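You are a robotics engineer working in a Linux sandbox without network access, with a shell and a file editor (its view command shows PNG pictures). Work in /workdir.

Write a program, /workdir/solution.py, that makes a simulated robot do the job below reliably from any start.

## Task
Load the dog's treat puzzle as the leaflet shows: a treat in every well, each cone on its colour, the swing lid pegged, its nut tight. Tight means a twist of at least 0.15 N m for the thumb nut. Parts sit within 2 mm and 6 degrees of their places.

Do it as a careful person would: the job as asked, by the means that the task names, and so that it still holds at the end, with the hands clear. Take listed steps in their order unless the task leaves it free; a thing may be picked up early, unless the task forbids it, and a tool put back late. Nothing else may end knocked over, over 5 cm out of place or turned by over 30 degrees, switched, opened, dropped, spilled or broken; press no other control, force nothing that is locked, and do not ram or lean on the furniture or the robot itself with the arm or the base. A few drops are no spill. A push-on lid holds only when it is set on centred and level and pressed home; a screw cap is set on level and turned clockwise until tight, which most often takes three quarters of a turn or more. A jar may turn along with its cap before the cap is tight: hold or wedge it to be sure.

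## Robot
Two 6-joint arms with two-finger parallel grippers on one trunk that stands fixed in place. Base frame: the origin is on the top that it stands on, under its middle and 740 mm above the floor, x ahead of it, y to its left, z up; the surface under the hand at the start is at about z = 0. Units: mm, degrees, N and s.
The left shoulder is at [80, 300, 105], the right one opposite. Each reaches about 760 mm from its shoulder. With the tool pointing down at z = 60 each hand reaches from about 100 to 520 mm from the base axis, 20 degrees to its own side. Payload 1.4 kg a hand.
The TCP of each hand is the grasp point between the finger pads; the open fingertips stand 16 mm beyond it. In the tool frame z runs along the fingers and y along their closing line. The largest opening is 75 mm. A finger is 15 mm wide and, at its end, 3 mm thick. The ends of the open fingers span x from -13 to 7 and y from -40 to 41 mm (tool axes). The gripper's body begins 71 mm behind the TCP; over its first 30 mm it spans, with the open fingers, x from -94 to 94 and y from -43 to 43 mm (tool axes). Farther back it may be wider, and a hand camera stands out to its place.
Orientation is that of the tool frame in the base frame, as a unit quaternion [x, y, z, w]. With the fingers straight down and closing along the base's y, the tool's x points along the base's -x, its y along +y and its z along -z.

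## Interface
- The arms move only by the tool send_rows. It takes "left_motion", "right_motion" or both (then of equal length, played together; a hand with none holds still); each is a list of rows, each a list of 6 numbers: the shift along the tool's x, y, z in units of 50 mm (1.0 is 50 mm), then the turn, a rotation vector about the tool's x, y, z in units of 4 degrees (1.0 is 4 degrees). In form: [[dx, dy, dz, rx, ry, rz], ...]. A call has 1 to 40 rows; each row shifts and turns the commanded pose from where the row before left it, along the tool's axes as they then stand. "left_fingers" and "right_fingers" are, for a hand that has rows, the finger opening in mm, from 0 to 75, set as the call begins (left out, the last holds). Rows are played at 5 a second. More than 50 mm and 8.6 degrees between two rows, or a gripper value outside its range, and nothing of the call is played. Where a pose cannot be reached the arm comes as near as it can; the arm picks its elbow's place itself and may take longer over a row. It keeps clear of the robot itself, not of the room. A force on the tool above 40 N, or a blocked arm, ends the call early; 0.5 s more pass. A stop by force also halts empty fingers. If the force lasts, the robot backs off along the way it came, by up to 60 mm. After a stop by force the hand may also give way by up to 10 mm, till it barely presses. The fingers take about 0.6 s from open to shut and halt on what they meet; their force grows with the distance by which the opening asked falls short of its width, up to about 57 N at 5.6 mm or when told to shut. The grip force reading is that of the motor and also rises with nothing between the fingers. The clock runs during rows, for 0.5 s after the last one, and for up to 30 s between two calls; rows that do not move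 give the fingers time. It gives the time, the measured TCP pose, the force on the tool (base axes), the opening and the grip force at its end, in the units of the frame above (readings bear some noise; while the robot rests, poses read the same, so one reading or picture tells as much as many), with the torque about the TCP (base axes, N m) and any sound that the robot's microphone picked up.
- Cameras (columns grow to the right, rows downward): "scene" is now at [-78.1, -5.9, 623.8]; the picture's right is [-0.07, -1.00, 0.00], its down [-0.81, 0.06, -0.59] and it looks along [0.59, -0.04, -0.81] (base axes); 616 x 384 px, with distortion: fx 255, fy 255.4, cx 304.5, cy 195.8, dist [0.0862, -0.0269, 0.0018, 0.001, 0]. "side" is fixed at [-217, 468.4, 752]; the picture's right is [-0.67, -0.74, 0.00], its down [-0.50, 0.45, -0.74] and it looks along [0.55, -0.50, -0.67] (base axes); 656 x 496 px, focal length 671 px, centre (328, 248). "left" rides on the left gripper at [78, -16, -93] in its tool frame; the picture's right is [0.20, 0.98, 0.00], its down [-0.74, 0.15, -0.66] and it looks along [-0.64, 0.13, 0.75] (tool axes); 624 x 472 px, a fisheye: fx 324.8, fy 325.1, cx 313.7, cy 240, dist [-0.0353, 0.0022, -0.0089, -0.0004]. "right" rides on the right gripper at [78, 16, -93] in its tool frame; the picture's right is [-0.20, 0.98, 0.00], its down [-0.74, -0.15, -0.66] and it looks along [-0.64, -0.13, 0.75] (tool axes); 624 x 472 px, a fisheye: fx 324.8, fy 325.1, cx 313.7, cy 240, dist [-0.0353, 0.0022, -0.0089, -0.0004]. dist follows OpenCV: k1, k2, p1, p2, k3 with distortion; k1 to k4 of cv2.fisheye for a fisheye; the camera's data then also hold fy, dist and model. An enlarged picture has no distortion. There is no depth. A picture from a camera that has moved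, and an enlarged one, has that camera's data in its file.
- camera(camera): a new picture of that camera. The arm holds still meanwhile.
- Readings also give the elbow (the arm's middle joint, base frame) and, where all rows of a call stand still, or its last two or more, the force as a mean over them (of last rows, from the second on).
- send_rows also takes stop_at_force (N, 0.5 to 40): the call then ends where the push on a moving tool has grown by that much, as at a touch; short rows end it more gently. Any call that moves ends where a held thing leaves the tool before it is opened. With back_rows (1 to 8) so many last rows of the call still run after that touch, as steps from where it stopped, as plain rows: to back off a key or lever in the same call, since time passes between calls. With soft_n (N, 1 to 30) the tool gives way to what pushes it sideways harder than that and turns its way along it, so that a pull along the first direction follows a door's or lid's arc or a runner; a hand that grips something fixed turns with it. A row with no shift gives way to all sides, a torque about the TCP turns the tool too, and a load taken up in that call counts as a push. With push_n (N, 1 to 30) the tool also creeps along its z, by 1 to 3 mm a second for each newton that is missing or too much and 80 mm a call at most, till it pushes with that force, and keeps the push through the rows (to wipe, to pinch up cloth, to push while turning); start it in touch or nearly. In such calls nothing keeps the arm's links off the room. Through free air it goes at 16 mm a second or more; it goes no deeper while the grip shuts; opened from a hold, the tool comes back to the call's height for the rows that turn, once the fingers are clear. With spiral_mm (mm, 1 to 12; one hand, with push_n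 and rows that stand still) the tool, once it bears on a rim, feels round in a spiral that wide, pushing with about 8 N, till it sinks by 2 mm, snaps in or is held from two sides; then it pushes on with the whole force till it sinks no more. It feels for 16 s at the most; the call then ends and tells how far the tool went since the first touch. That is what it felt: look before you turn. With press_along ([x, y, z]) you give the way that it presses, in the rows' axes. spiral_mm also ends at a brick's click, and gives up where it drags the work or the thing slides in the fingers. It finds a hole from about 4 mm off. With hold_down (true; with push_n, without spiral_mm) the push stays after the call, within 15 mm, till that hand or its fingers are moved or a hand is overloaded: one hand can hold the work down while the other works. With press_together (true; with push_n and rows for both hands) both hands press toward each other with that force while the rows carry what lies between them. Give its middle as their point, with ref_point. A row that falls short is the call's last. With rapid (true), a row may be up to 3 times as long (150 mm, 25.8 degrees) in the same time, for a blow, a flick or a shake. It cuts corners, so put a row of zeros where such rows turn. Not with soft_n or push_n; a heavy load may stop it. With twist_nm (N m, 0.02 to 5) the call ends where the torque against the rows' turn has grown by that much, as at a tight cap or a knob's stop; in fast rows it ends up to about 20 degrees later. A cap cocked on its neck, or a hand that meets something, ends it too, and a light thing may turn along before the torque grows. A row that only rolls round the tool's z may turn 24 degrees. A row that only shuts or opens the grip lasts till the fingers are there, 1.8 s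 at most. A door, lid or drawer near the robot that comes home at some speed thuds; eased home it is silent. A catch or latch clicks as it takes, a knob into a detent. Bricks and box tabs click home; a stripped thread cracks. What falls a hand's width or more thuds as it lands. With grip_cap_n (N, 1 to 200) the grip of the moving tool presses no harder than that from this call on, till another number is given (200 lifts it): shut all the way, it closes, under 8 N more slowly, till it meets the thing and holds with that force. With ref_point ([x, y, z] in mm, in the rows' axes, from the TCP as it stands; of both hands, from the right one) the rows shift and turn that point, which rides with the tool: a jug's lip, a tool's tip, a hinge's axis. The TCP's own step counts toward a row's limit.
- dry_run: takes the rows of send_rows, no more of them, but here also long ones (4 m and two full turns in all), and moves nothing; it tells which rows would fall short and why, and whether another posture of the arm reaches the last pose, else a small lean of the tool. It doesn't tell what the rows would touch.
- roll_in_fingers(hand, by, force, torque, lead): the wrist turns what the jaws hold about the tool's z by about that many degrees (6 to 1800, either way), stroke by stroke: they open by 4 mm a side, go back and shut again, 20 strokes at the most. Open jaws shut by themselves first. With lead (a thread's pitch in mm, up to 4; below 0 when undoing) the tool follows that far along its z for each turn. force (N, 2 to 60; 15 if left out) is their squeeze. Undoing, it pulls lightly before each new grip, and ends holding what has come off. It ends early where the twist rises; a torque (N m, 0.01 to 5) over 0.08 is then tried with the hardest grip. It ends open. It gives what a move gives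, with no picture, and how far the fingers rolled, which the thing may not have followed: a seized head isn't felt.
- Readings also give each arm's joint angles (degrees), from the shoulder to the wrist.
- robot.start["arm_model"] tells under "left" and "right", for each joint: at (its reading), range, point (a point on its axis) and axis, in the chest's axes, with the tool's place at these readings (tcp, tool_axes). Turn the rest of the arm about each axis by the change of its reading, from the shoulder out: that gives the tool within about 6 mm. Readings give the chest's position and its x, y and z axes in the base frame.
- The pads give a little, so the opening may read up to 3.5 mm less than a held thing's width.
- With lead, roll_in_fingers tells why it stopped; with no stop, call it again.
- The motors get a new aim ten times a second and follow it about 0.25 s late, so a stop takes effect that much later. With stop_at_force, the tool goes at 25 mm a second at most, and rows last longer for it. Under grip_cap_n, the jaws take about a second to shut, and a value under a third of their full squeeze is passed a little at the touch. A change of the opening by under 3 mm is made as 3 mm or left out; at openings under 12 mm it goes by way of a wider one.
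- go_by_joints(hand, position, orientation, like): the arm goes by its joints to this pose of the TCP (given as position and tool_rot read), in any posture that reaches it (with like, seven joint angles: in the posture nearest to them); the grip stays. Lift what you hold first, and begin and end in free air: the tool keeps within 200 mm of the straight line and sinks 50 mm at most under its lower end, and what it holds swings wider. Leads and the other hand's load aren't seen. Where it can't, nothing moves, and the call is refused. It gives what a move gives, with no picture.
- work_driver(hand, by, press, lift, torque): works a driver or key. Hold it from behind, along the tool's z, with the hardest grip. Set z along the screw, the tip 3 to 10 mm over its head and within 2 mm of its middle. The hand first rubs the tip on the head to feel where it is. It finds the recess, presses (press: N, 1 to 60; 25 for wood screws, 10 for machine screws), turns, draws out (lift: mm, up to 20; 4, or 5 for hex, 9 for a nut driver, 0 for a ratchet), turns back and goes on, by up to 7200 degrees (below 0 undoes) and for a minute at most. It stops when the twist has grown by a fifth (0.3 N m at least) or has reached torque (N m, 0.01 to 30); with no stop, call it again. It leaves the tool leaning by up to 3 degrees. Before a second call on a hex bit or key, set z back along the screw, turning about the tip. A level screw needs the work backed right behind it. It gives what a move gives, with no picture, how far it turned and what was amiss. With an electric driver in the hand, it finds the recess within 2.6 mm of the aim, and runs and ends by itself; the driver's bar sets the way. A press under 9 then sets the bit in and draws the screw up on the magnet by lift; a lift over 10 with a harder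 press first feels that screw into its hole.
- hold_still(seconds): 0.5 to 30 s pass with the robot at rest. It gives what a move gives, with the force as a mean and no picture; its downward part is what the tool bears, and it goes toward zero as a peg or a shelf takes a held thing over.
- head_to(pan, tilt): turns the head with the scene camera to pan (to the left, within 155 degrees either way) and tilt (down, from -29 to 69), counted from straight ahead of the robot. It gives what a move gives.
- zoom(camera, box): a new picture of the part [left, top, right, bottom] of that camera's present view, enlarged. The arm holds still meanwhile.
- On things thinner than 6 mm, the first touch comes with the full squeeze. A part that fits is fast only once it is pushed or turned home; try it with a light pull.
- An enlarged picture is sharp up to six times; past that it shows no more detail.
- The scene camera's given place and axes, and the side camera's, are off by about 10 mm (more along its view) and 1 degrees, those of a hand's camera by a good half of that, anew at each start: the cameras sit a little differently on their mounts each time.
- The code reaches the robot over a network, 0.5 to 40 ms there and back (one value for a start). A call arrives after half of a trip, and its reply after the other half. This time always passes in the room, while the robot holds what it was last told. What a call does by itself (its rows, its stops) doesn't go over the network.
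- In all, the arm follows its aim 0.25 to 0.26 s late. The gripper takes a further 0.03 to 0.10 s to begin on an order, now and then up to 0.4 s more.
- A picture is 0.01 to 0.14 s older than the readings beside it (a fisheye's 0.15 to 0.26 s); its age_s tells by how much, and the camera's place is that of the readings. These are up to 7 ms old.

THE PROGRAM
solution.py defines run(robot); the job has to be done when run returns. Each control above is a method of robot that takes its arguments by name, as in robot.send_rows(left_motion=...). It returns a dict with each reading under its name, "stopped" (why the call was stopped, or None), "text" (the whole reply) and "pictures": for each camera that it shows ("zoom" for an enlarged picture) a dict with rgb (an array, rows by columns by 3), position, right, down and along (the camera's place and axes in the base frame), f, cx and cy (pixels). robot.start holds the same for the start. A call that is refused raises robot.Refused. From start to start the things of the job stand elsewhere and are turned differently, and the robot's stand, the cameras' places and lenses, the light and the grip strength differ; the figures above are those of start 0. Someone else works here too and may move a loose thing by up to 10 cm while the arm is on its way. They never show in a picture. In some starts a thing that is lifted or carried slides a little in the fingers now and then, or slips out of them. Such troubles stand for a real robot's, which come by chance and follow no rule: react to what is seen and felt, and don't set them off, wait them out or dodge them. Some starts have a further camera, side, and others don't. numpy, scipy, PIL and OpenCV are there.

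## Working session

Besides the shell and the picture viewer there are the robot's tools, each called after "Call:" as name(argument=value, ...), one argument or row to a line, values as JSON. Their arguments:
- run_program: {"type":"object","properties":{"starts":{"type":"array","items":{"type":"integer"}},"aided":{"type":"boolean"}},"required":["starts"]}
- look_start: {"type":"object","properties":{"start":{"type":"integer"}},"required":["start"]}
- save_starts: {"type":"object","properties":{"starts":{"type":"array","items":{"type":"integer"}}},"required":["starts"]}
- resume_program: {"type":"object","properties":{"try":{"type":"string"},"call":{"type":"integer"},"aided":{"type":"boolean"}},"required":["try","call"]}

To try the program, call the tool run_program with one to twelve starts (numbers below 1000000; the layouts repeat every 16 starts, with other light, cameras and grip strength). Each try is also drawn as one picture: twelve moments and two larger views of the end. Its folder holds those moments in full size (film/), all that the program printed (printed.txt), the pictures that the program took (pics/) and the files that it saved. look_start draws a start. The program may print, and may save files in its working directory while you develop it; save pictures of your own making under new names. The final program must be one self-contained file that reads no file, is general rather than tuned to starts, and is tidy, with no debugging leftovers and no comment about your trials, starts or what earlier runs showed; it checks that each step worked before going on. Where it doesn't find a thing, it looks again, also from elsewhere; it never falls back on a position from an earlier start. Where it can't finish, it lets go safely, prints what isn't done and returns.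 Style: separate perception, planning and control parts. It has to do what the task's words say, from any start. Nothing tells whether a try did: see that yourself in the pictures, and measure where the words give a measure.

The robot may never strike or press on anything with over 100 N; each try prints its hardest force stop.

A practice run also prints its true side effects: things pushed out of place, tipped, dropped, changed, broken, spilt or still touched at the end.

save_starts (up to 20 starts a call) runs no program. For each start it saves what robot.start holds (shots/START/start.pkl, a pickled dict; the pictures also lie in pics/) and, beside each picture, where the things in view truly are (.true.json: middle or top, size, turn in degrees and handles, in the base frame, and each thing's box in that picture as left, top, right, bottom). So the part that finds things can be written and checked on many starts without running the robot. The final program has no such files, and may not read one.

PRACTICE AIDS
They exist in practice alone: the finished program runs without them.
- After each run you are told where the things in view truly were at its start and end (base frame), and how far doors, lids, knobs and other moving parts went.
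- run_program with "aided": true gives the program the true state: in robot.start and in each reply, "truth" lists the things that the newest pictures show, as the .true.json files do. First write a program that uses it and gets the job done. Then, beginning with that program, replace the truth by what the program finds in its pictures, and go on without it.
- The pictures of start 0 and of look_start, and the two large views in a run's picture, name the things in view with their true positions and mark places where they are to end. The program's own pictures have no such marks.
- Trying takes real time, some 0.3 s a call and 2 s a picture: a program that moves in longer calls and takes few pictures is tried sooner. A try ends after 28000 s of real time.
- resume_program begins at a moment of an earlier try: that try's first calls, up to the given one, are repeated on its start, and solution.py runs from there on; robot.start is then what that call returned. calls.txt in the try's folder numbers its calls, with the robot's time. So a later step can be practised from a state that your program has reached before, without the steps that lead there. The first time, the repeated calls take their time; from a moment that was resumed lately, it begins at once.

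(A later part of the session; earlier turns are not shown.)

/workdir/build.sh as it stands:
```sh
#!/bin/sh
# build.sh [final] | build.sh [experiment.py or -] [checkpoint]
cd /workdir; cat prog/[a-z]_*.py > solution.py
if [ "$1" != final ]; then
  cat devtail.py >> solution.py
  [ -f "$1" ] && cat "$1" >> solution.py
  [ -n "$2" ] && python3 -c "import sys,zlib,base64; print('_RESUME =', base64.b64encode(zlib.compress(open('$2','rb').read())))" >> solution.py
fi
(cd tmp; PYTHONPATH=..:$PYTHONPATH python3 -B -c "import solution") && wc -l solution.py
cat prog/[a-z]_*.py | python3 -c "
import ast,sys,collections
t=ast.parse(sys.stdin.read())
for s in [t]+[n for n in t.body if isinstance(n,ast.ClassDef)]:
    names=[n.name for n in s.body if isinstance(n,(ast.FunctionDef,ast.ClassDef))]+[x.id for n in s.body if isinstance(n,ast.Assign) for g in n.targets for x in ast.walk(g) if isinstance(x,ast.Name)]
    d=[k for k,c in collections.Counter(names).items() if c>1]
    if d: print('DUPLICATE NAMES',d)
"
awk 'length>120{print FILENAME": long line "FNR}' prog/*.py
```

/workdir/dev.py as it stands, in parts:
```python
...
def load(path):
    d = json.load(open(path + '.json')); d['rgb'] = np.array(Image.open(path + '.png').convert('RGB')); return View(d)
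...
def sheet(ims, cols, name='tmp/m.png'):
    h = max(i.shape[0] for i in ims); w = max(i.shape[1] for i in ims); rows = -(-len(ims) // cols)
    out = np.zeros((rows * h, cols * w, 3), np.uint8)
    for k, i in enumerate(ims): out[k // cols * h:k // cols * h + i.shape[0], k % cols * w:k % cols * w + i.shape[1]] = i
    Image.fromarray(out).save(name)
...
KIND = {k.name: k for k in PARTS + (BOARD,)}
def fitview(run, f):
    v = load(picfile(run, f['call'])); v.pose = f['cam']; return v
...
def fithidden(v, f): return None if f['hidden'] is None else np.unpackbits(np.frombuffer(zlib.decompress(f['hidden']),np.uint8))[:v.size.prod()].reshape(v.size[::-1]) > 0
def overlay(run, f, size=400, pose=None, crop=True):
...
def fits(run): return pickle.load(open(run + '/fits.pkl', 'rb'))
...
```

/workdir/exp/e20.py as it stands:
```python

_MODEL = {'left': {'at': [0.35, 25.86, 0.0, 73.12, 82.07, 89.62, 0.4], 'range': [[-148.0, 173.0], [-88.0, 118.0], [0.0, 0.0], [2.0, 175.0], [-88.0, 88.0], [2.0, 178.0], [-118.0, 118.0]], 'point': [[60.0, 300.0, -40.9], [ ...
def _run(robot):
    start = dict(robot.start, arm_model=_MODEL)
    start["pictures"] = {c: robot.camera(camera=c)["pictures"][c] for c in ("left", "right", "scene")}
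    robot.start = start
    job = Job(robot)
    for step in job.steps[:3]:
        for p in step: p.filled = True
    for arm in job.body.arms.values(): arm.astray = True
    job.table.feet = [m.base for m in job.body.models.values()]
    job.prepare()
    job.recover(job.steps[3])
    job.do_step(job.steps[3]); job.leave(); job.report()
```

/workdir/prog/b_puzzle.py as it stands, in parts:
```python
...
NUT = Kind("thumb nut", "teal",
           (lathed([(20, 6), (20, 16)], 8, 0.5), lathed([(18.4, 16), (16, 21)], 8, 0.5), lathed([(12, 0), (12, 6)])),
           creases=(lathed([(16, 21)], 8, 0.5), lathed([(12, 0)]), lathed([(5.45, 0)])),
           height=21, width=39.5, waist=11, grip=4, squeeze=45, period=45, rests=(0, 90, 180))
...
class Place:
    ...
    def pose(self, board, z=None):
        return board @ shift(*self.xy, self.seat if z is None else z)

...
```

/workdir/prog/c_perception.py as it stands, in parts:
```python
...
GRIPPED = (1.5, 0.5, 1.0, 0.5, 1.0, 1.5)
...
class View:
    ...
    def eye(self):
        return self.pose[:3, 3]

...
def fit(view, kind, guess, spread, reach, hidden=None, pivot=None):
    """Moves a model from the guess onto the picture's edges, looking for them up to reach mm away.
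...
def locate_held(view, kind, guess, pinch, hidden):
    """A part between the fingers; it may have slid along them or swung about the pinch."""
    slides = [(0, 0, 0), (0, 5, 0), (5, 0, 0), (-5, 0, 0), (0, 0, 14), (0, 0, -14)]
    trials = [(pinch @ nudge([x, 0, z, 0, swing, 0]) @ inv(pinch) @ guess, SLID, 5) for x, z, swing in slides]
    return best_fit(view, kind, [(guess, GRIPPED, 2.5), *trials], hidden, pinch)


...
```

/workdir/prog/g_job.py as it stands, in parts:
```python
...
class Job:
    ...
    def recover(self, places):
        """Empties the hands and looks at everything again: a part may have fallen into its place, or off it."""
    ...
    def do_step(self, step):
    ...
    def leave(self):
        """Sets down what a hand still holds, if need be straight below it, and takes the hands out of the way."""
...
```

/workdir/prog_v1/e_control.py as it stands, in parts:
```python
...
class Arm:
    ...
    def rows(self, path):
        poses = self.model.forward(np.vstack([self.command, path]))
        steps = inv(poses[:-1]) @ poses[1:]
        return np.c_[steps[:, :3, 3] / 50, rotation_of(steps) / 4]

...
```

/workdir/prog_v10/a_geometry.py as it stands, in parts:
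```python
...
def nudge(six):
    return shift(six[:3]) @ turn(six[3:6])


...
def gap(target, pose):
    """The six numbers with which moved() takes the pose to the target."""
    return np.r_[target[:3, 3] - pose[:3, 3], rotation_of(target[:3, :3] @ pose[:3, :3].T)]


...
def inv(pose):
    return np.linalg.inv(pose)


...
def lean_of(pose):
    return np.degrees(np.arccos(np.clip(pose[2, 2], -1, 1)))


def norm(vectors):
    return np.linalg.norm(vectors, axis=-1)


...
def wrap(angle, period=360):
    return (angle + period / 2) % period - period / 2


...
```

```bash
cd /workdir; cat > tmp/t85.py <<'EOF'
exec(open('dev.py').read())
R=pickle.load(open('tmp/r82_n.pkl','rb'))
bad=[r for r in R if r[2]=='held' and (r[4]<0.8)]
ims=[]; rng=np.random.default_rng(0)
for r in bad[:12]:
    f=r[9]; v=fitview(r[0],f); h=fithidden(v,f); g=f['guess']; pin=f['pivot']
    T=[fit(v,NUT,pin@nudge(rng.normal(size=6)*[3,1,4,3,8,4])@inv(pin)@g,(10,10,10,10,15,10),4,h,pin) for _ in range(30)]
    b=max(T,key=lambda t:t.merit)
    print(r[0],r[1],'%.2f %.2f best %.2f'%(r[3],r[4],b.share),'in pinch frame',np.round(gap(inv(pin)@b.pose@inv(g)@pin,np.eye(4)),1),'lean %.1f %.1f'%(lean_of(b.pose),lean_of(g)),'tool tilt %.0f'%(180-lean_of(pin)))
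    ims.append(overlay(r[0],f,300,pose=b.pose))
sheet(ims,6)
EOF
PYTHONPATH=.:$PYTHONPATH python3 tmp/t85.py; sed -n 425,456p runs/062_start157/calls.txt | cut -c1-150; cat runs/062_start157/printed.txt | head -5
python3 - <<'EOF'
import pickle
m=pickle.load(open('/workdir/shots/157/start.pkl','rb'))['arm_model']
s=open('/workdir/exp/e20.py').read().split('\n')
s=[('_MODEL = '+repr(m)) if l.startswith('_MODEL') else l for l in s]
t='\n'.join(s).replace('steps[:3]','steps[:4]').replace('job.recover(job.steps[3])','job.recover(job.steps[4])').replace('job.do_step(job.steps[3]); job.leave()','job.do_step(job.steps[4]); job.leave()')
open('/workdir/exp/e21.py','w').write(t)
EOF
tail -14 exp/e21.py; ./build.sh exp/e21.py
```

```text
runs/056_start112 465 0.81 0.76 best 0.82 in pinch frame [ 0.4  0.  -0.1 -1.2  0.5 -0.4] lean 1.2 0.2 tool tilt 1
runs/056_start112 471 0.79 0.72 best 0.74 in pinch frame [ 0.5  0.4 -0.6 -2.3  0.6 -0.9] lean 2.3 0.3 tool tilt 1
runs/056_start112 474 0.78 0.76 best 0.76 in pinch frame [ 0.6  0.6 -0.8 -3.7  1.  -1.6] lean 4.0 0.2 tool tilt 3
runs/045_start86 467 0.59 0.61 best 0.82 in pinch frame [ 3.4  0.7 -2.7  8.8  2.  11.7] lean 12.0 0.9 tool tilt 23
runs/044_start70 494 0.62 0.57 best 0.84 in pinch frame [ 2.6  1.4 -2.4  6.7 -0.3 11. ] lean 10.1 0.4 tool tilt 23
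runs/044_start70 498 0.70 0.56 best 0.82 in pinch frame [ 1.3  0.8 -0.6  6.  -4.   4.5] lean 8.0 0.3 tool tilt 19
runs/036_start79 468 0.79 0.77 best 0.77 in pinch frame [ 0.   0.   0.  -0.1  0.1  0.2] lean 0.0 0.1 tool tilt 0
runs/036_start79 472 0.80 0.77 best 0.78 in pinch frame [ 0.1  0.3  0.1 -0.1  0.2 -0.1] lean 0.3 0.2 tool tilt 0
runs/036_start79 475 0.85 0.79 best 0.79 in pinch frame [ 0.  -0.1 -0.  -0.1  0.2 -0. ] lean 0.1 0.1 tool tilt 0
425 630.0 s send_rows
426 630.0 s zoom
427 631.4 s send_rows
428 632.7 s send_rows
429 634.8 s send_rows
430 636.4 s send_rows
431 638.5 s send_rows
432 638.5 s dry_run
433 644.6 s send_rows
434 644.6 s zoom
435 644.7 s camera
436 645.8 s send_rows
437 646.9 s send_rows
438 650.2 s send_rows
439 653.5 s send_rows
440 653.5 s zoom
441 653.6 s camera
442 657.0 s send_rows
443 657.0 s zoom
444 657.1 s camera
445 658.5 s send_rows
446 659.4 s send_rows
447 670.9 s send_rows
448 672.0 s send_rows
449 673.5 s send_rows
450 674.7 s send_rows
451 675.6 s send_rows
452 684.1 s send_rows
453 684.1 s camera
454 684.1 s zoom
455 684.2 s camera
456 684.3 s zoom
Looking again: the thumb nut does not go into its place.
Looking again: the thumb nut is not where it was seen.
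Looking again: the thumb nut does not sit in its place.
Looking again: the fingers did not close on the thumb nut.
Looking again: the fingers did not close on the thumb nut.

_MODEL = {'left': {'at': [0.32, 25.46, 0.0, 76.41, 79.09, 89.74, 0.49], 'range': [[-148.0, 173.0], [-88.0, 118.0], [0.0, 0.0], [2.0, 175.0], [-88.0, 88.0], [2.0, 178.0], [-118.0, 118.0]], 'point': [[60.0, 300.0, -40.9], [80.0, 299.9, 0.0], [80.0, 299.9, 0.0], [193.5, 299.2, 238.4], [445.6, 297.8, 246.7], [483.8, 297.6, 172.1], [443.7, 297.7, 137.4]], 'axis': [[0.0, 0.0, -1.0], [0.0056, 1.0, 0.0], [0.0, 0.0, 0.0], [0.0056, 1.0, 0.0], [0.0056, 1.0, 0.0], [0.9998, -0.0056, -0.0168], [0.0168, 0.0045, 0.9998]], 'slides': [False, False, False, False, False, False, False], 'tcp': [397.5, 297.0, 7.2], 'tool_axes': [[-0.9999, -0.0029, 0.0168], [-0.0029, 1.0, -0.0045], [-0.0168, -0.0045, -0.9998]]}, 'right': {'at': [0.35, 26.63, 0.0, 73.35, 81.82, 89.63, 0.38], 'range': [[-148.0, 173.0], [-88.0, 118.0], [0.0, 0.0], [2.0, 175.0], [-88.0, 88.0], [2.0, 178.0], [-118.0, 118.0]], 'point': [[60.0, -300.0, -40.9], [80.0, -299.9, 0.0], [80.0, -299.9, 0.0], [198.3, -299.1, 236.0], [450.0, -297.6, 252.7], [487.2, -297.4, 177.5], [446.6, -297.4, 143.4]], 'axis': [[0.0, 0.0, 1.0], [-0.0062, 1.0, 0.0], [0.0, 0.0, 0.0], [-0.0062, 1.0, 0.0], [-0.0062, 1.0, 0.0], [-0.9995, -0.0062, 0.0313], [-0.0314, 0.0063, -0.9995]], 'slides': [False, False, False, False, False, False, False], 'tcp': [398.5, -296.6, 13.9], 'tool_axes': [[-0.9995, 0.0005, 0.0314], [0.0007, 1.0, 0.0062], [-0.0314, 0.0063, -0.9995]]}}
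def _run(robot):
    start = dict(robot.start, arm_model=_MODEL)
    start["pictures"] = {c: robot.camera(camera=c)["pictures"][c] for c in ("left", "right", "scene")}
    robot.start = start
    job = Job(robot)
    for step in job.steps[:4]:
        for p in step: p.filled = True
    for arm in job.body.arms.values(): arm.astray = True
    job.table.feet = [m.base for m in job.body.models.values()]
    job.prepare()
    job.recover(job.steps[4])
    job.do_step(job.steps[4]); job.leave(); job.report()
2162 solution.py
```

View /workdir/tmp/m.png

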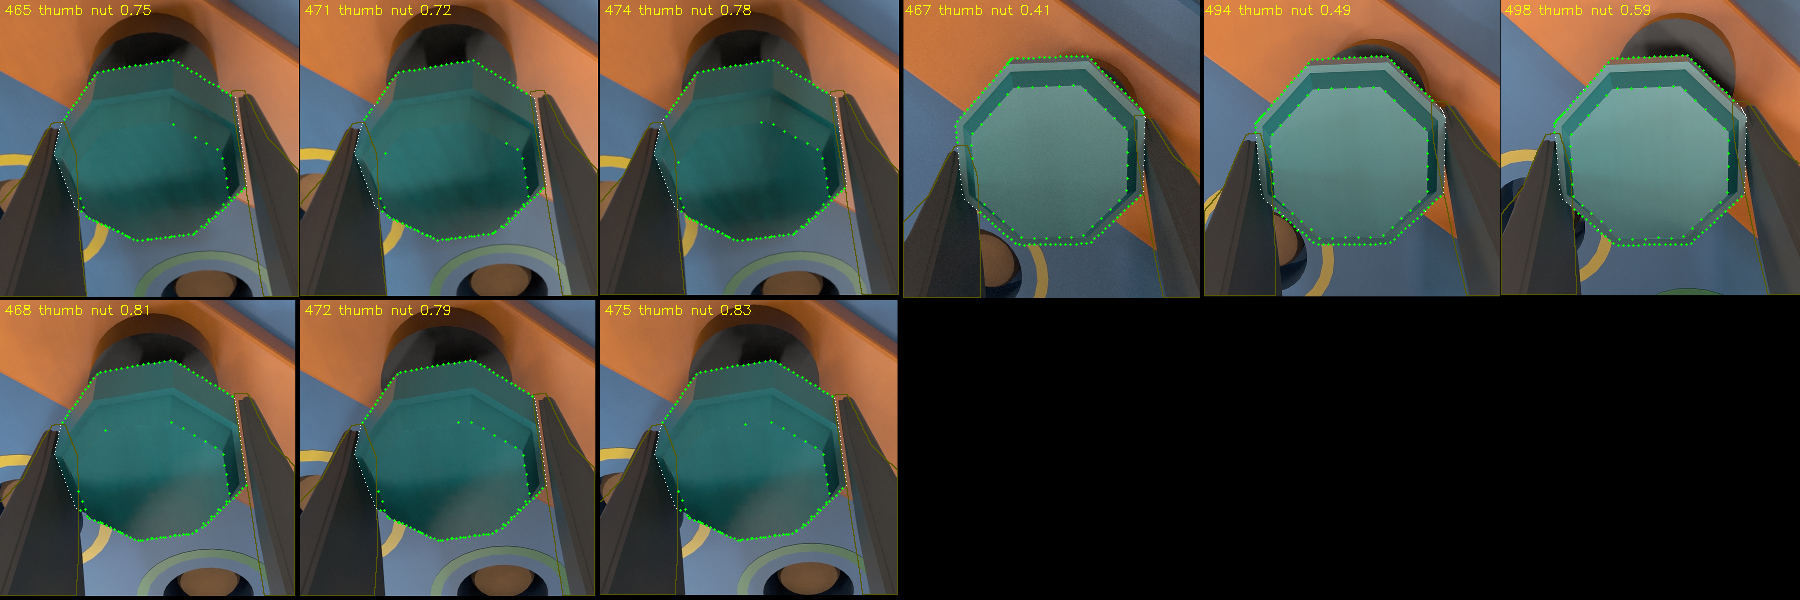

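```bash
cd /workdir; cat prog/e_control.py; cat exp/p1.py
```

```text
# ======================================================================================================================
# Control
# ======================================================================================================================

DITHER = np.outer((-1) ** np.arange(12) * np.linspace(1, 0, 12, endpoint=False), [0.7, 0.6, -0.8, 1.0, 1.5, 1.5])
FRICTION_LAG = np.array([0.2, 0.3, 0.15, 0.3, 0.35, 0.3])
MOST_TRIM = 1.5         # by which a joint can sag under its command
HELD_UP = 3.5           # by which the tool trails its aim when it has met something
BEARING_DOWN = 10.0     # by which the aim lies under the tool to make the soft arm press
PARK_BEARING = 75.0
CAMERA_PLACE = np.array([77.6, -16.1, -93.3])   # in the frame of the left tool


class Setback(Exception):
    """A step did not go as expected; the table has to be looked at again."""


class OutOfReach(Setback):
    """An arm fell short of its aim."""


def box_around(pixels, size, spare):
    low, high = pixels.min(0) - spare, pixels.max(0) + spare
    middle, half = np.clip((low + high) / 2, 0, size), np.maximum((high - low) / 2, 55)
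    return [int(edge) for edge in np.r_[np.maximum(middle - half, 0), np.minimum(middle + half, size)]]


class Arm:
    """Moves one arm to true poses. Its joints sag and stick, so every aim is checked against the readings."""

    def __init__(self, robot, side, table):
        self.robot, self.side, self.table = robot, side, table
        self.model = Kinematics(robot.start, side)
        self.bias = np.zeros(3)                 # to be added to the tool's position as it is read
        self._note(robot.start)
        self.lens = View(robot.start["pictures"][side])
        self.mount = inv(self.reading) @ self.lens.pose
        self.mount[:3, 3] = CAMERA_PLACE * [1, self.model.outward, 1]
        self._refine(self.lens, 1.0)
        self.command, self.trim = self.joints, np.zeros(6)
        self.astray = False                     # whether rows were cut short, so that the command is only guessed
        self.held, self.hold = None, None       # the kind in the fingers, and its pose in the tool's frame
        self.parked = None

    def _note(self, reply):
        rotation = Rotation.from_quat(reply[self.side + "_tool_rot"]).as_rotvec(degrees=True)
        self.reading = shift(reply[self.side + "_position"] + self.bias) @ turn(rotation)
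        self.joints = self.model.inverse(self.reading)
        self.width = reply[self.side + "_gripper_width"]

    def _refine(self, view, gain):
        """Corrects the reading of the tool by the place of its camera, which is read more truly."""
        error = view.eye - (self.reading @ self.mount)[:3, 3]
        self.bias, self.reading = self.bias + gain * error, shift(error) @ self.reading
        self.joints = self.model.inverse(self.reading)

    @property
    def pose(self):
        return self.model.pose(self.joints)

    @property
    def points(self):
        load = [] if self.held is None else [apply(self.hold, self.held.points[::4])]
        return np.vstack([hand_points(self.width), *load])

    # --------------------------------------------------------------------------------------------------------- moving

    def _rows(self, path):
        poses = self.model.forward(np.vstack([self.command, path]))
        steps = inv(poses[:-1]) @ poses[1:]
        return np.c_[steps[:, :3, 3] / 50, rotation_of(steps) / 4]

    def _send(self, rows, opening=None, **options):
        if opening is not None:
            options[self.side + "_fingers"] = float(np.clip(opening, 0, WIDEST))
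        reply = self.robot.send_rows(**{self.side + "_motion": rows.tolist()}, **options)
        self.parked = None
        self._note(reply)
        return reply

    def play(self, path, **options):
        """Commands the joint angles, one to a row. True if that ended at a torque given among the options."""
        for start in range(0, len(path), 40):
            part = path[start:start + 40]
            reply = self._send(self._rows(part), **options)
            self.command = part[-1]
            if reply["stopped"] or "out of reach" in reply["text"]:
                self.command, self.trim = self.joints, np.zeros(6)
                if "torque" in str(reply["stopped"]):
                    return True
                self.astray = True
                if reply["stopped"]:
                    raise Setback(f"the {self.side} arm was stopped: {reply['stopped']}")
                raise OutOfReach(f"the {self.side} arm fell short of its aim")
        return False

    def follow(self, joints, step=28.0, swing=6.0, **options):
        """Passes through the joint angles in rows of at most step mm and swing degrees, and comes to rest."""
        way = np.vstack([self.command, joints + self.trim])
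        rows = self._rows(way[1:])
        lengths = [norm(rows[:, :3]) * 50 / step, norm(rows[:, 3:]) * 4 / swing, abs(np.diff(way, axis=0)).max(1) / 7]
        run = np.r_[0, np.cumsum(np.max(lengths, 0) + 1e-6)]
        at = np.linspace(0, run[-1], int(run[-1]) + 2)[1:]
        return self.play(np.array([np.interp(np.r_[at, at[-1]], run, column) for column in way.T]).T, **options)

    def line(self, pose, step=12.0):
        """Goes straight to the pose, leading each joint by as much as its friction holds it back."""
        first = self.model.pose(self.command - self.trim)
        joints = self.model.joints(between(first, pose, 2 + int(norm(gap(pose, first)[:3]) / 10)))
        self.follow(joints + FRICTION_LAG * np.clip((joints - self.joints) / 0.6, -1, 1), step)

    def settle(self, pose, within):
        """Comes to rest at the pose. A fading dither shakes the joints out of their friction."""
        aim, trim, above = self.model.joints(pose), self.trim, np.inf
        if norm(gap(pose, self.pose)) > 6:
            self.line(pose)
        for gain in (0.9, 0.6, 0.5, 0.4):
            self.play(aim + self.trim + np.vstack([DITHER, np.zeros((2, 6))]))
            before, above = above, self.pose[2, 3] - pose[2, 3]
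            if above > 1.5 * HELD_UP and abs(above - before) < 2.5:
                self.command, self.trim = self.joints + trim, trim
                raise Setback(f"the {self.side} hand has met something")
            wanted = self.trim + gain * (aim - self.joints)
            self.trim = np.clip(wanted, -MOST_TRIM, MOST_TRIM)
            self.command = self.command - (wanted - self.trim)
            if norm(gap(pose, self.pose)[:3] * [1, 1, 0.5]) < within:
                break

    def lower(self, pose, stage=9.0, free_to=0.0, way=UP):
        """Goes down to the pose in stages, from that way, and gives up where it is held up. Returns the height left.

        A further push tells that from friction. It steers against drift in free air, down to free_to over the pose."""
        height, steer = self.pose[2, 3] - pose[2, 3], np.zeros(3)
        for z in np.linspace(height, 0, 2 + int(abs(height) / stage))[1:]:
            aim = shift(z * way / way[2]) @ pose
            self.line(shift(steer) @ aim, step=5.0)
            miss = gap(self.pose, aim)[:3]
            if miss[2] > HELD_UP:
                steer[2] -= 3.0
                self.line(shift(steer) @ aim, step=5.0)
                if self.pose[2, 3] - aim[2, 3] > miss[2] - 1.4:
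                    return z + miss[2]
            if z >= free_to:
                steer[:2] = np.clip(steer[:2] - 0.8 * miss[:2], -1.5, 1.5)
        return self.pose[2, 3] - pose[2, 3]

    def rise(self, straight=0.0, tries_left=3):
        """Goes up by so much without turning, and on to travelling height."""
        try:
            if straight:
                self.line(eased(self.model, shift(straight * UP) @ self.pose[None])[0], step=7.0)
            top = eased(self.model, self.pose[None], self.points)[0]
            if top[2, 3] > self.pose[2, 3] + 3:
                self.follow(self._slope(self.pose, top))
        except OutOfReach:
            if not (tries_left and self._edge_away()):
                raise
            self.rise(tries_left=tries_left - 1)

    def _edge_away(self):
        """Draws the hand slantwise up and away from the robot's body; False if no way is free."""
        ways = unit(lathed([(1, 2), (1, 1), (2, 1)], 8))
        for way in ways[np.argsort(ways @ self.pose[:3, 2])]:
            path = self.model.joints(shift(np.outer([10, 20, 30], way)) @ self.pose)
            if self._reaches(path):
                self.follow(path, step=7.0)
                return True
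        return False

    def _reaches(self, path):
        reply = self.robot.dry_run(**{self.side + "_motion": self._rows(path + self.trim).tolist()})
        return "fall short" not in reply["text"]

    def _slope(self, first, last):
        return self.model.joints(eased(self.model, between(first, last, 6)))

    def _route(self, pose):
        ends = eased(self.model, np.array([self.pose, pose]), self.points)
        return plan_crossing(self.model, *ends, self.points, self.table.walls())

    def _anchor(self, joints):
        """Rows only add to the command; this sets it outright."""
        pose = self.model.forward(joints)
        with suppress(self.robot.Refused):
            self._note(self.robot.go_by_joints(
                hand=self.side, position=(pose[:3, 3] - self.bias).tolist(), like=np.insert(joints, 2, 0).tolist(),
                orientation=Rotation.from_matrix(pose[:3, :3]).as_quat().tolist()))
            self.command, self.astray = joints, False

    def cross(self, pose, **options):
        """Goes at travelling height to the pose, or to above it."""
        self.rise()
        route = self._route(pose)
        if self.astray:
            self._anchor(route[0] + self.trim)
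        self.follow(route, **options)
        if abs(self.command - self.trim - self.joints).max() > MOST_TRIM:
            self.command = self.joints + self.trim

    def hover(self, pose, within):
        """Crosses to the pose, comes down to it and settles there."""
        self.cross(pose)
        self.follow(self._slope(self.pose, pose), step=16.0)
        self.settle(eased(self.model, pose[None])[0], within)

    def choose(self, tools, cost, purpose, before=lambda tool: tool):
        """The index of the most promising tool pose to which the robot's body leaves a way, best with some to spare."""
        for spare, index in product((4.0, 0.0), by_promise(tools, cost)):
            tool = tools[index]
            route = self._route(before(tool))
            slope = self._slope(self.model.pose(route[-1]), before(tool))
            ends = shift(np.outer([0, spare], unit((self.model.base - tool[:3, 3]) * [1, 1, 0]))) @ tool
            if self._reaches(np.vstack([route[::-1 - len(route) // 30][::-1], slope, self.model.joints(ends)])):
                return index
        raise Setback(f"the {self.side} arm has no way to {purpose}")

    def park(self, bearing=PARK_BEARING):
        if self.parked != bearing:
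            self.cross(self.model.polar(bearing * self.model.outward, 240, 195.0, tilt=10.0))
            self.parked = bearing

    # -------------------------------------------------------------------------------------------------------- fingers

    def set_fingers(self, opening, rows=3, **options):
        self.play(np.tile(self.command, (rows, 1)), opening=opening, **options)

    def grip(self, kind, hold):
        self.set_fingers(0, rows=3 + max(3, int((self.width - kind.width) / 3)), grip_cap_n=kind.squeeze)
        self.held, self.hold = kind, hold
        if not self.holding():
            self.let_go(JAW_PLAY)
            raise Setback(f"the fingers did not close on the {kind.name}")

    def holding(self):
        return self.held is not None and -6 < self.width - self.held.width < 4.5

    def let_go(self, play):
        kind, self.held = self.held, None
        self.set_fingers(max(self.width, kind.width) + 2 * play)

    def feel_in(self, radius):
        """Presses down and searches in a spiral for the way in."""
        self._send(np.zeros((3, 6)), push_n=6, spiral_mm=radius, press_along=(-UP @ self.pose[:3, :3]).tolist())
        self.command = self.joints + self.trim

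    def _nearest(self, poses):
        return norm(rotation_of(inv(self.pose) @ poses)).argmin()

    def twist(self, stroke, torque, swing):
        """Turns on through a stroke, bearing down so that the board stays put. True if the torque is reached."""
        pressing = shift(0, 0, -BEARING_DOWN) @ stroke[self._nearest(stroke):]
        self.line(pressing[0], step=4.0)
        if self.follow(self.model.joints(pressing), swing=swing, twist_nm=torque):
            return True
        self.line(stroke[-1], step=4.0)
        return False

    def turn_back(self, stroke):
        self.follow(self.model.joints(stroke[self._nearest(stroke)::-1]), swing=7.0)
        self.settle(stroke[0], within=1.2)

    # --------------------------------------------------------------------------------------------------------- camera

    def raw_look(self, points=None):
        """A picture with its pose as the robot reads it; enlarged, if points are given that it is to show."""
        if points is None:
            view = View(self.robot.camera(camera=self.side)["pictures"][self.side])
        else:
            camera = self.pose @ self.mount @ self.model.camera_slip
            box = box_around(self.lens.pixels(apply(self.lens.pose @ inv(camera), points)), self.lens.size, 25)
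            view = View(self.robot.zoom(camera=self.side, box=box)["pictures"]["zoom"])
        self._refine(view, 0.25)
        return view

    def look(self, points=None):
        """The same with its true pose."""
        view = self.raw_look(points)
        view.pose = self.model.camera(self.joints, view.pose)
        return view

    def hidden(self, view, load=True):
        """The mask of what the fingers, and what they hold, cover in a picture."""
        solids = [apply(self.pose, finger(side, self.width)[k:k + 18]) for side in (-1, 1) for k in (0, 12, 24)]
        if load and self.held is not None:
            solids += [apply(self.pose @ self.hold, solid) for solid in self.held.solids]
        return view.cover(solids, grow=round(0.8 * view.scale(self.pose[:3, 3])))


class Body:
    """The two arms, of which one works at a time, and the head."""

    def __init__(self, robot, table):
        self.robot = robot
        self.arms = {side: Arm(robot, side, table) for side in ("left", "right")}
        self.models = {side: arm.model for side, arm in self.arms.items()}
        self.head_lens, self.head_error = None, np.eye(4)

    def use(self, side):
        """That arm, with the other one out of its way."""
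        for other, arm in self.arms.items():
            if other != side and arm.parked != PARK_BEARING:
                arm.park()
        return self.arms[side]

    def nearest_arm(self, point):
        return self.use(min(self.models, key=lambda side: self.models[side].radius(point)))

    def park(self, bearing=PARK_BEARING):
        for arm in sorted(self.arms.values(), key=lambda arm: arm.parked is not None):
            arm.park(bearing)

    def face_table(self):
        self.robot.head_to(pan=0, tilt=62)

    def look(self, points=None):
        """A picture of the head's camera; enlarged, if points are given that it is to show."""
        if points is None:
            view = self.head_lens = View(self.robot.camera(camera="scene")["pictures"]["scene"])
        else:
            box = box_around(self.head_lens.pixels(points), self.head_lens.size, 0)
            view = View(self.robot.zoom(camera="scene", box=box)["pictures"]["zoom"])
        view.pose = self.head_error @ view.pose
        return view


def run(robot):
    print(robot.start["text"][:1500])
    r = robot.camera(camera="left")
    for t in r.get("truth", []):
        if "spacer" in str(t) or "board" in str(t): print(t)
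    robot.zoom(camera="left", box=[220, 100, 420, 300])
    robot.zoom(camera="scene", box=[180, 60, 340, 180])
```

```bash
cd /workdir; cat > tmp/t86.py <<'EOF'
exec(open('dev.py').read())
runs=sorted(p[:-9] for p in glob.glob('runs/0[3-6]*/fits.pkl'))
rng=np.random.default_rng(0); rows=[]
def off(kind,pin,pose):
    y=(inv(pose)@pin)[:3,1]
    return np.degrees(np.arcsin(y[2])), (wrap(np.degrees(np.arctan2(y[1],y[0]))-90,kind.period) if kind.period else 0)
for run in runs[::-1]:
    try: F=[f for f in fits(run) if tuple(f['spread'])==GRIPPED]
    except Exception: continue
    last=None
    for f in F:
        k=KIND[f['kind']]; g=f['guess']; pin=f['pivot']; o=off(k,pin,g)
        if norm(o)<5: continue
        try: v=fitview(run,f)
        except Exception: continue
        h=fithidden(v,f)
        if h is not None and h.shape!=v.image.shape[:2]: continue
        p=locate_held(v,k,g,pin,h); sp=0 if p is None else fit(v,k,p,(.01,)*6,0.5,h).share
        T=[fit(v,k,pin@nudge(rng.normal(size=6)*[3,1,4,4,8,4])@inv(pin)@g,(10,10,10,10,15,10),4,h,pin) for _ in range(14)]
        b=max(T,key=lambda t:t.merit)
        print(run[5:],f['call'],k.name,'tilt %.0f'%(180-lean_of(pin)),'guess',np.round(o,1),'now %.2f'%sp,np.round(off(k,pin,p),1) if p is not None else None,'best %.2f'%b.share,np.round(off(k,pin,b.pose),1),flush=True)
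        rows.append((run,f,b.pose,b.share))
pickle.dump(rows,open('tmp/r86.pkl','wb'))
EOF
(PYTHONPATH=.:$PYTHONPATH OMP_NUM_THREADS=1 python3 tmp/t86.py > tmp/o86.txt 2>&1 &)
```

```text
(no output)
```

Call:
resume_program(
  try="062_start157",
  call=452,
)

```text
start 157: the program ran to its end; ended at 2385 s after 992 calls; force stops 0; side effects: none; picture: runs/064_start157/film.png
truly, at the start (base frame, mm): puzzle board middle [346.0, -93.0, 33.0], turned -17.0 degrees; round dog treat middle [336.0, 176.0, 12.0], turned 2.0 degrees; round dog treat middle [264.0, 134.0, 12.0], turned 77.0 degrees; round dog treat middle [167.0, 89.0, 8.0], turned 18.0 degrees; round dog treat middle [342.0, 235.0, 12.0], turned -159.0 degrees; round dog treat middle [379.0, 142.0, 12.0], turned 136.0 degrees; red hiding cone middle [368.0, 337.0, 24.0], turned -113.0 degrees; yellow hiding cone middle [421.0, 222.0, 24.0], turned -56.0 degrees; green hiding cone middle [438.0, 154.0, 24.0], turned -10.0 degrees; swing lid middle [422.0, -355.0, 10.0], turned -92.0 degrees; spacer ring middle [355.0, -273.0, 9.0], turned -92.0 degrees; locking peg middle [317.0, -372.0, 25.0], turned -92.0 degrees; locking peg middle [315.0, -434.0, 25.0], turned -92.0 degrees; thumb nut middle [147.0, -270.0, 11.0], turned -151.0 degrees; treat puzzle parts tray middle [350.0, 235.0, 6.0], turned -90.0 degrees; treat puzzle parts tray middle [362.0, -353.0, 9.0], turned -92.0 degrees
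truly, at the end (base frame, mm): puzzle board middle [346.0, -93.0, 33.0], turned -17.0 degrees; round dog treat middle [407.0, -153.0, 17.0], turned -53.0 degrees; round dog treat middle [310.0, -45.0, 17.0], turned -5.0 degrees; round dog treat middle [262.0, -111.0, 17.0], turned -17.0 degrees; round dog treat middle [334.0, -132.0, 17.0], turned -85.0 degrees; round dog treat middle [402.0, -72.0, 17.0], turned 99.0 degrees; red hiding cone middle [368.0, 337.0, 24.0], turned -113.0 degrees; yellow hiding cone middle [421.0, 222.0, 24.0], turned -56.0 degrees; green hiding cone middle [438.0, 154.0, 24.0], turned -10.0 degrees; swing lid middle [356.0, -59.0, 38.0], turned -17.0 degrees; spacer ring middle [356.0, -59.0, 48.0], turned -143.0 degrees; locking peg middle [270.0, -33.0, 40.0], turned -62.0 degrees; locking peg middle [442.0, -84.0, 40.0], turned -135.0 degrees; thumb nut middle [356.0, -59.0, 63.0], turned 161.0 degrees; teal t-shirt middle [184.0, 547.0, 45.0], its own corners (two of the hem, then the upper outer ends) [[141.0, 448.0, 2.0], [160.0, 480.0, 1.0], [224.0, 450.0, 30.0], [209.0, 450.0, 4.0]], the middle of its top edge [207.0, 610.0, 75.0], 13% lying open; treat puzzle parts tray middle [362.0, -353.0, 9.0], turned -92.0 degrees
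Looking again: the thumb nut is not where it was seen.
Looking again: the thumb nut is not where it was seen.
Looking again: the thumb nut is not where it was seen.
Looking again: the thumb nut is not where it was seen.
Looking again: the thumb nut is not where it was seen.
Looking again: the left arm has no way to take the thumb nut.
Looking again: the thumb nut is not where it was seen.
Looking again: the thumb nut is not where it was seen.
Not done: red cone not in its place, yellow cone not in its place, green cone not in its place.
```

```bash
cd /workdir; cp tmp/final_candidate2.py solution.py; cat tmp/o86.txt | cut -c1-150 | head -50; grep -n "Setback\|advance\|Move\|move" runs/064_start157/trace.txt | cut -c1-170 | head -40
```

```text
057_start152 222 treat tilt 32 guess [-12.1   0. ] now 0.97 [-11.6   0. ] best 0.99 [-1.  0.]
057_start152 227 treat tilt 32 guess [-11.6   0. ] now 0.93 [-11.   0.] best 0.94 [-9.8  0. ]
057_start152 231 treat tilt 32 guess [-11.   0.] now 0.97 [-10.6   0. ] best 0.96 [-9.  0.]
056_start152 217 treat tilt 37 guess [-11.9   0. ] now 0.99 [-12.1   0. ] best 0.99 [-8.6  0. ]
056_start152 226 treat tilt 37 guess [-12.1   0. ] now 0.98 [-12.1   0. ] best 0.99 [-7.7  0. ]
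056_start152 232 treat tilt 37 guess [-12.1   0. ] now 0.99 [-12.2   0. ] best 1.00 [-8.4  0. ]
056_start152 238 treat tilt 37 guess [-12.2   0. ] now 0.91 [-12.3   0. ] best 0.94 [-9.3  0. ]
056_start152 244 treat tilt 37 guess [-12.3   0. ] now 0.90 [-12.3   0. ] best 0.93 [-13.9   0. ]
056_start152 250 treat tilt 37 guess [-12.3   0. ] now 0.94 [-12.4   0. ] best 0.95 [-8.2  0. ]
056_start152 256 treat tilt 38 guess [-12.4   0. ] now 0.91 [-12.4   0. ] best 0.89 [-9.2  0. ]
056_start152 261 treat tilt 38 guess [-12.4   0. ] now 0.91 [-12.4   0. ] best 0.95 [-8.7  0. ]
056_start134 451 thumb nut tilt 23 guess [-12.   -0.1] now 0.95 [-7.2  9.5] best 0.95 [-7.1  9.6]
056_start134 455 thumb nut tilt 22 guess [-7.5  9.5] now 0.94 [-7.3  9.4] best 0.94 [-7.2  9.4]
056_start134 460 thumb nut tilt 22 guess [-7.5  9.4] now 0.92 [-7.2  9.5] best 0.93 [-7.1  9.5]
056_start134 463 thumb nut tilt 23 guess [-7.3  9.5] now 0.92 [-7.1  9.5] best 0.92 [-7.1  9.5]
056_start134 466 thumb nut tilt 23 guess [-7.2  9.5] now 0.93 [-7.1  9.5] best 0.93 [-7.1  9.5]
056_start125 439 thumb nut tilt 31 guess [-11.7  -0.2] now 0.99 [-11.7   8.8] best 0.99 [-11.7   8.8]
056_start125 443 thumb nut tilt 33 guess [-11.    8.8] now 1.00 [-11.7   8.7] best 1.00 [-11.8   8.8]
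056_start125 451 thumb nut tilt 34 guess [-11.2   8.8] now 0.99 [-11.5   8.8] best 0.99 [-11.5   8.8]
056_start125 456 thumb nut tilt 33 guess [-11.1   8.9] now 0.99 [-11.4   8.8] best 0.99 [-11.5   8.8]
056_start123 168 treat tilt 16 guess [11.8  0. ] now 0.99 [11.9  0. ] best 1.00 [14.5  0. ]
056_start123 173 treat tilt 16 guess [11.9  0. ] now 0.94 [12.  0.] best 0.97 [13.8  0. ]
056_start123 176 treat tilt 16 guess [12.  0.] now 0.95 [12.  0.] best 0.96 [13.  0.]
056_start123 199 treat tilt 27 guess [11.9  0. ] now 1.00 [11.8  0. ] best 1.00 [12.4  0. ]
056_start123 206 treat tilt 27 guess [11.8  0. ] now 0.97 [11.7  0. ] best 0.97 [11.5  0. ]
046_start93 479 thumb nut tilt 32 guess [-11.9   0.1] now 0.98 [-11.5   0.3] best 0.98 [-11.5   0.3]
046_start93 485 thumb nut tilt 32 guess [-11.7   0.3] now 0.95 [-11.6   0.3] best 0.94 [-11.5   0.3]
046_start93 488 thumb nut tilt 31 guess [-11.6   0.3] now 0.93 [-11.4   0.4] best 0.93 [-11.4   0.3]
046_start75 207 treat tilt 27 guess [11.9  0. ] now 0.98 [11.9  0. ] best 0.98 [12.5  0. ]
046_start75 213 treat tilt 27 guess [11.9  0. ] now 0.85 [11.9  0. ] best 0.88 [12.5  0. ]
046_start75 216 treat tilt 27 guess [11.9  0. ] now 0.94 [12.1  0. ] best 0.95 [12.4  0. ]
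046_start75 219 treat tilt 27 guess [12.1  0. ] now 0.89 [12.2  0. ] best 0.90 [12.2  0. ]
046_start120 218 treat tilt 15 guess [-11.9   0. ] now 0.94 [-12.1   0. ] best 0.97 [-12.3   0. ]
046_start107 212 treat tilt 16 guess [11.7  0. ] now 0.98 [11.8  0. ] best 0.98 [16.5  0. ]
046_start107 218 treat tilt 16 guess [11.8  0. ] now 0.95 [11.9  0. ] best 0.95 [11.6  0. ]
046_start107 221 treat tilt 16 guess [11.9  0. ] now 0.95 [11.9  0. ] best 0.96 [14.4  0. ]
046_start107 479 treat tilt 27 guess [12.1  0. ] now 0.97 [11.9  0. ] best 0.99 [10.  0.]
046_start107 486 treat tilt 27 guess [11.9  0. ] now 0.93 [11.7  0. ] best 0.94 [10.1  0. ]
046_start107 489 treat tilt 27 guess [11.7  0. ] now 0.95 [11.4  0. ] best 0.97 [10.1  0. ]
046_start102 437 thumb nut tilt 22 guess [-11.7  -0.1] now 0.90 [-2.4  9.6] best 0.90 [-2.3  9.6]
046_start102 442 thumb nut tilt 21 guess [-4.   9.4] now 0.91 [-2.7  9.6] best 0.91 [-2.2  9.6]
046_start102 449 thumb nut tilt 21 guess [-3.7  9.4] now 0.90 [-2.5  9.5] best 0.90 [-2.2  9.5]
046_start102 452 thumb nut tilt 21 guess [-3.4  9.4] now 0.90 [-2.5  9.6] best 0.90 [-2.2  9.5]
045_start86 467 thumb nut tilt 23 guess [-12.   -0.2] now 0.61 [-7.3  8.8] best 0.83 [0.2 7.9]
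045_start86 472 thumb nut tilt 36 guess [-5.5  7.8] now 0.96 [0.3 7.9] best 0.96 [0.4 7.9]
045_start86 476 thumb nut tilt 18 guess [-1.   7.8] now 0.84 [-0.1  8. ] best 0.84 [0.2 8. ]
045_start86 481 thumb nut tilt 18 guess [-0.7  8. ] now 0.89 [-0.  8.] best 0.89 [0.2 8. ]
045_start86 484 thumb nut tilt 19 guess [-0.5  7.9] now 0.87 [0.1 7.9] best 0.88 [0.3 7.9]
045_start31 171 treat tilt 19 guess [11.8  0. ] now 0.99 [12.  0.] best 1.00 [12.5  0. ]
045_start31 177 treat tilt 19 guess [12.  0.] now 0.88 [12.  0.] best 0.90 [12.7  0. ]
24:[76 801s] plan_move ==== right thumb nut from [438.  -13.5   0. ] to (0.0, 36.0) cost 1.4
27:[123 884s] plan_move ==== left thumb nut from [185.1 579.4   0. ] to (0.0, 36.0) cost 12.5
32:[137 898s] plan_move ==== left thumb nut from [437.9 -13.5   0. ] to (0.0, 36.0) cost 4.6
34:[141 905s] plan_move ==== right thumb nut from [438.2 -13.   21.8] to [117.4  22.6  18.5] cost 66.3
36:[184 977s] plan_move ==== left thumb nut from [181.7 577.8   0. ] to (0.0, 36.0) cost 17.4
41:[198 989s] plan_move ==== right thumb nut from [438.  -13.6   0. ] to (0.0, 36.0) cost 7.4
43:[241 1057s] plan_move ==== right thumb nut from [438.  -13.6   0. ] to (0.0, 36.0) cost 7.4
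45:[245 1061s] plan_move ==== left thumb nut from [ 99.1 613.2  18.5] to (0.0, 36.0) cost 46.2
47:[288 1134s] plan_move ==== left thumb nut from [ 99.5 613.2  18.5] to (0.0, 36.0) cost 44.0
52:[302 1148s] plan_move ==== left thumb nut from [438.  -13.5   0. ] to (0.0, 36.0) cost 10.6
54:[345 1215s] plan_move ==== left thumb nut from [438.  -13.5   0. ] to (0.0, 36.0) cost 10.6
56:[350 1229s] plan_move ==== left thumb nut from [101.1 614.6  18.5] to (0.0, 36.0) cost 41.2
58:[393 1300s] plan_move ==== left thumb nut from [124.1 602.9   0. ] to [110.   0.   0.] cost 12.8
63:[407 1313s] plan_move ==== right thumb nut from [438.  -13.5   0. ] to (0.0, 36.0) cost 13.4
65:[450 1380s] plan_move ==== right thumb nut from [438.  -13.5   0. ] to (0.0, 36.0) cost 13.4
67:[454 1385s] plan_move ==== left thumb nut from [103.1 616.9  18.5] to (0.0, 36.0) cost 39.1
69:[497 1459s] plan_move ==== left thumb nut from [103.1 616.9  18.5] to (0.0, 36.0) cost 39.1
74:[511 1472s] plan_move ==== left thumb nut from [438.  -13.5   0. ] to (0.0, 36.0) cost 16.6
76:[554 1540s] plan_move ==== left thumb nut from [438.  -13.5   0. ] to (0.0, 36.0) cost 16.6
78:[559 1554s] plan_move ==== right thumb nut from [438.5 -13.   21.7] to [117.4  22.6  18.5] cost 78.0
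80:[602 1625s] plan_move ==== right thumb nut from [438.5 -13.   21.7] to [117.4  22.6  18.5] cost 78.0
89:[629 1670s] plan_move ==== left thumb nut from [117.4  23.7  19.7] to (0.0, 36.0) cost 21.1
97:[643 1680s] plan_move ==== right thumb nut from [116.1  21.2  18.5] to [132.6  -7.4  18.5] cost 36.0
99:[686 1750s] plan_move ==== left thumb nut from [261.1 464.   18.5] to (0.0, 36.0) cost 35.4
104:[700 1764s] plan_move ==== right thumb nut from [116.2  21.3  18.5] to [132.6  -7.4  18.5] cost 35.7
106:[743 1835s] plan_move ==== right thumb nut from [104.5  13.5   0. ] to (0.0, 36.0) cost 28.6
108:[746 1842s] plan_move ==== left thumb nut from [111.5 468.2   0. ] to (0.0, 36.0) cost 36.9
110:[789 1917s] plan_move ==== left thumb nut from [111.5 468.2   0. ] to (0.0, 36.0) cost 36.9
115:[803 1930s] plan_move ==== left thumb nut from [116.2  21.3  18.5] to (0.0, 36.0) cost 43.5
117:[846 2001s] plan_move ==== left thumb nut from [116.1  21.2  18.5] to (0.0, 36.0) cost 43.4
```

```bash
cd /workdir; md5sum solution.py tmp/final_candidate2.py; cat prog_v10/[a-z]_*.py | md5sum; wc -l solution.py
echo "--- imports"; grep -nE "^(import|from) " solution.py
echo "--- file access / aids / debugging"; grep -nE "open\(|pickle|truth|imwrite|imread|np\.(load|save)|_RESUME|sleep|TODO|debug" solution.py
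echo "--- prints"; grep -n "print(" solution.py
echo "--- comments on trials"; grep -niE "(#|\"\"\").*(start [0-9]|trial|earlier run|layout|batch)" solution.py
(cd /tmp && python3 -B -c "
import importlib.util as u; s=u.spec_from_file_location('solution','/workdir/solution.py'); import sys; m=u.module_from_spec(s); sys.modules['solution']=m; s.loader.exec_module(m); print('loads, run =', m.run)")
echo "--- batch 062"; for d in runs/062_start*; do echo "$d: $(grep -v '^$' $d/printed.txt | sort | uniq -c | sed 's/^ *//' | tr '\n' '|' | cut -c1-330)"; done
```

```text
01af6eed9f9344711ff419d9da6b9fcf  solution.py
01af6eed9f9344711ff419d9da6b9fcf  tmp/final_candidate2.py
01af6eed9f9344711ff419d9da6b9fcf  -
2030 solution.py
--- imports
2:from contextlib import suppress
3:from dataclasses import dataclass, field, replace
4:from functools import partial
5:from itertools import pairwise, product
7:import cv2
8:import numpy as np
9:from scipy.ndimage import gaussian_filter1d
10:from scipy.spatial.transform import Rotation
--- file access / aids / debugging
--- prints
1986:                print(f"Looking again: {trouble}.")
2018:        print("Not done: " + ", ".join(undone) + "." if undone else "The puzzle is loaded.")
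2027:        print(f"Giving up: {trouble}.")
--- comments on trials
529:    """The pose from the best of the trials (guess, spread, reach); a later one has to be clearly better."""
loads, run = <function run at 0x7f38d22467a0>
--- batch 062
runs/062_start100: 1 The puzzle is loaded.|
runs/062_start101: 1 The puzzle is loaded.|
runs/062_start110: 1 The puzzle is loaded.|
runs/062_start111: 1 The puzzle is loaded.|
runs/062_start114: 1 Looking again: the left arm was stopped: stopped in row 4 (left hand): the held thing left the tool; the commanded pose is now the measured one.|1 The puzzle is loaded.|
runs/062_start122: 1 The puzzle is loaded.|
runs/062_start124: 1 Looking again: the right arm has no way to bring the peg to its place.|1 The puzzle is loaded.|
runs/062_start129: 1 Looking again: the thumb nut is not where it was seen.|1 The puzzle is loaded.|
runs/062_start153: 1 The puzzle is loaded.|
runs/062_start157: 1 Giving up: the fingers did not close on the thumb nut.|8 Looking again: the fingers did not close on the thumb nut.|1 Looking again: the thumb nut does not go into its place.|1 Looking again: the thumb nut does not sit in its place.|1 Looking again: the thumb nut is not where it was seen.|1 Not done: thumb nut not tight, red c
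runs/062_start167: 1 The puzzle is loaded.|
runs/062_start99: 1 Looking again: the treat is not where it was seen.|1 The puzzle is loaded.|
```

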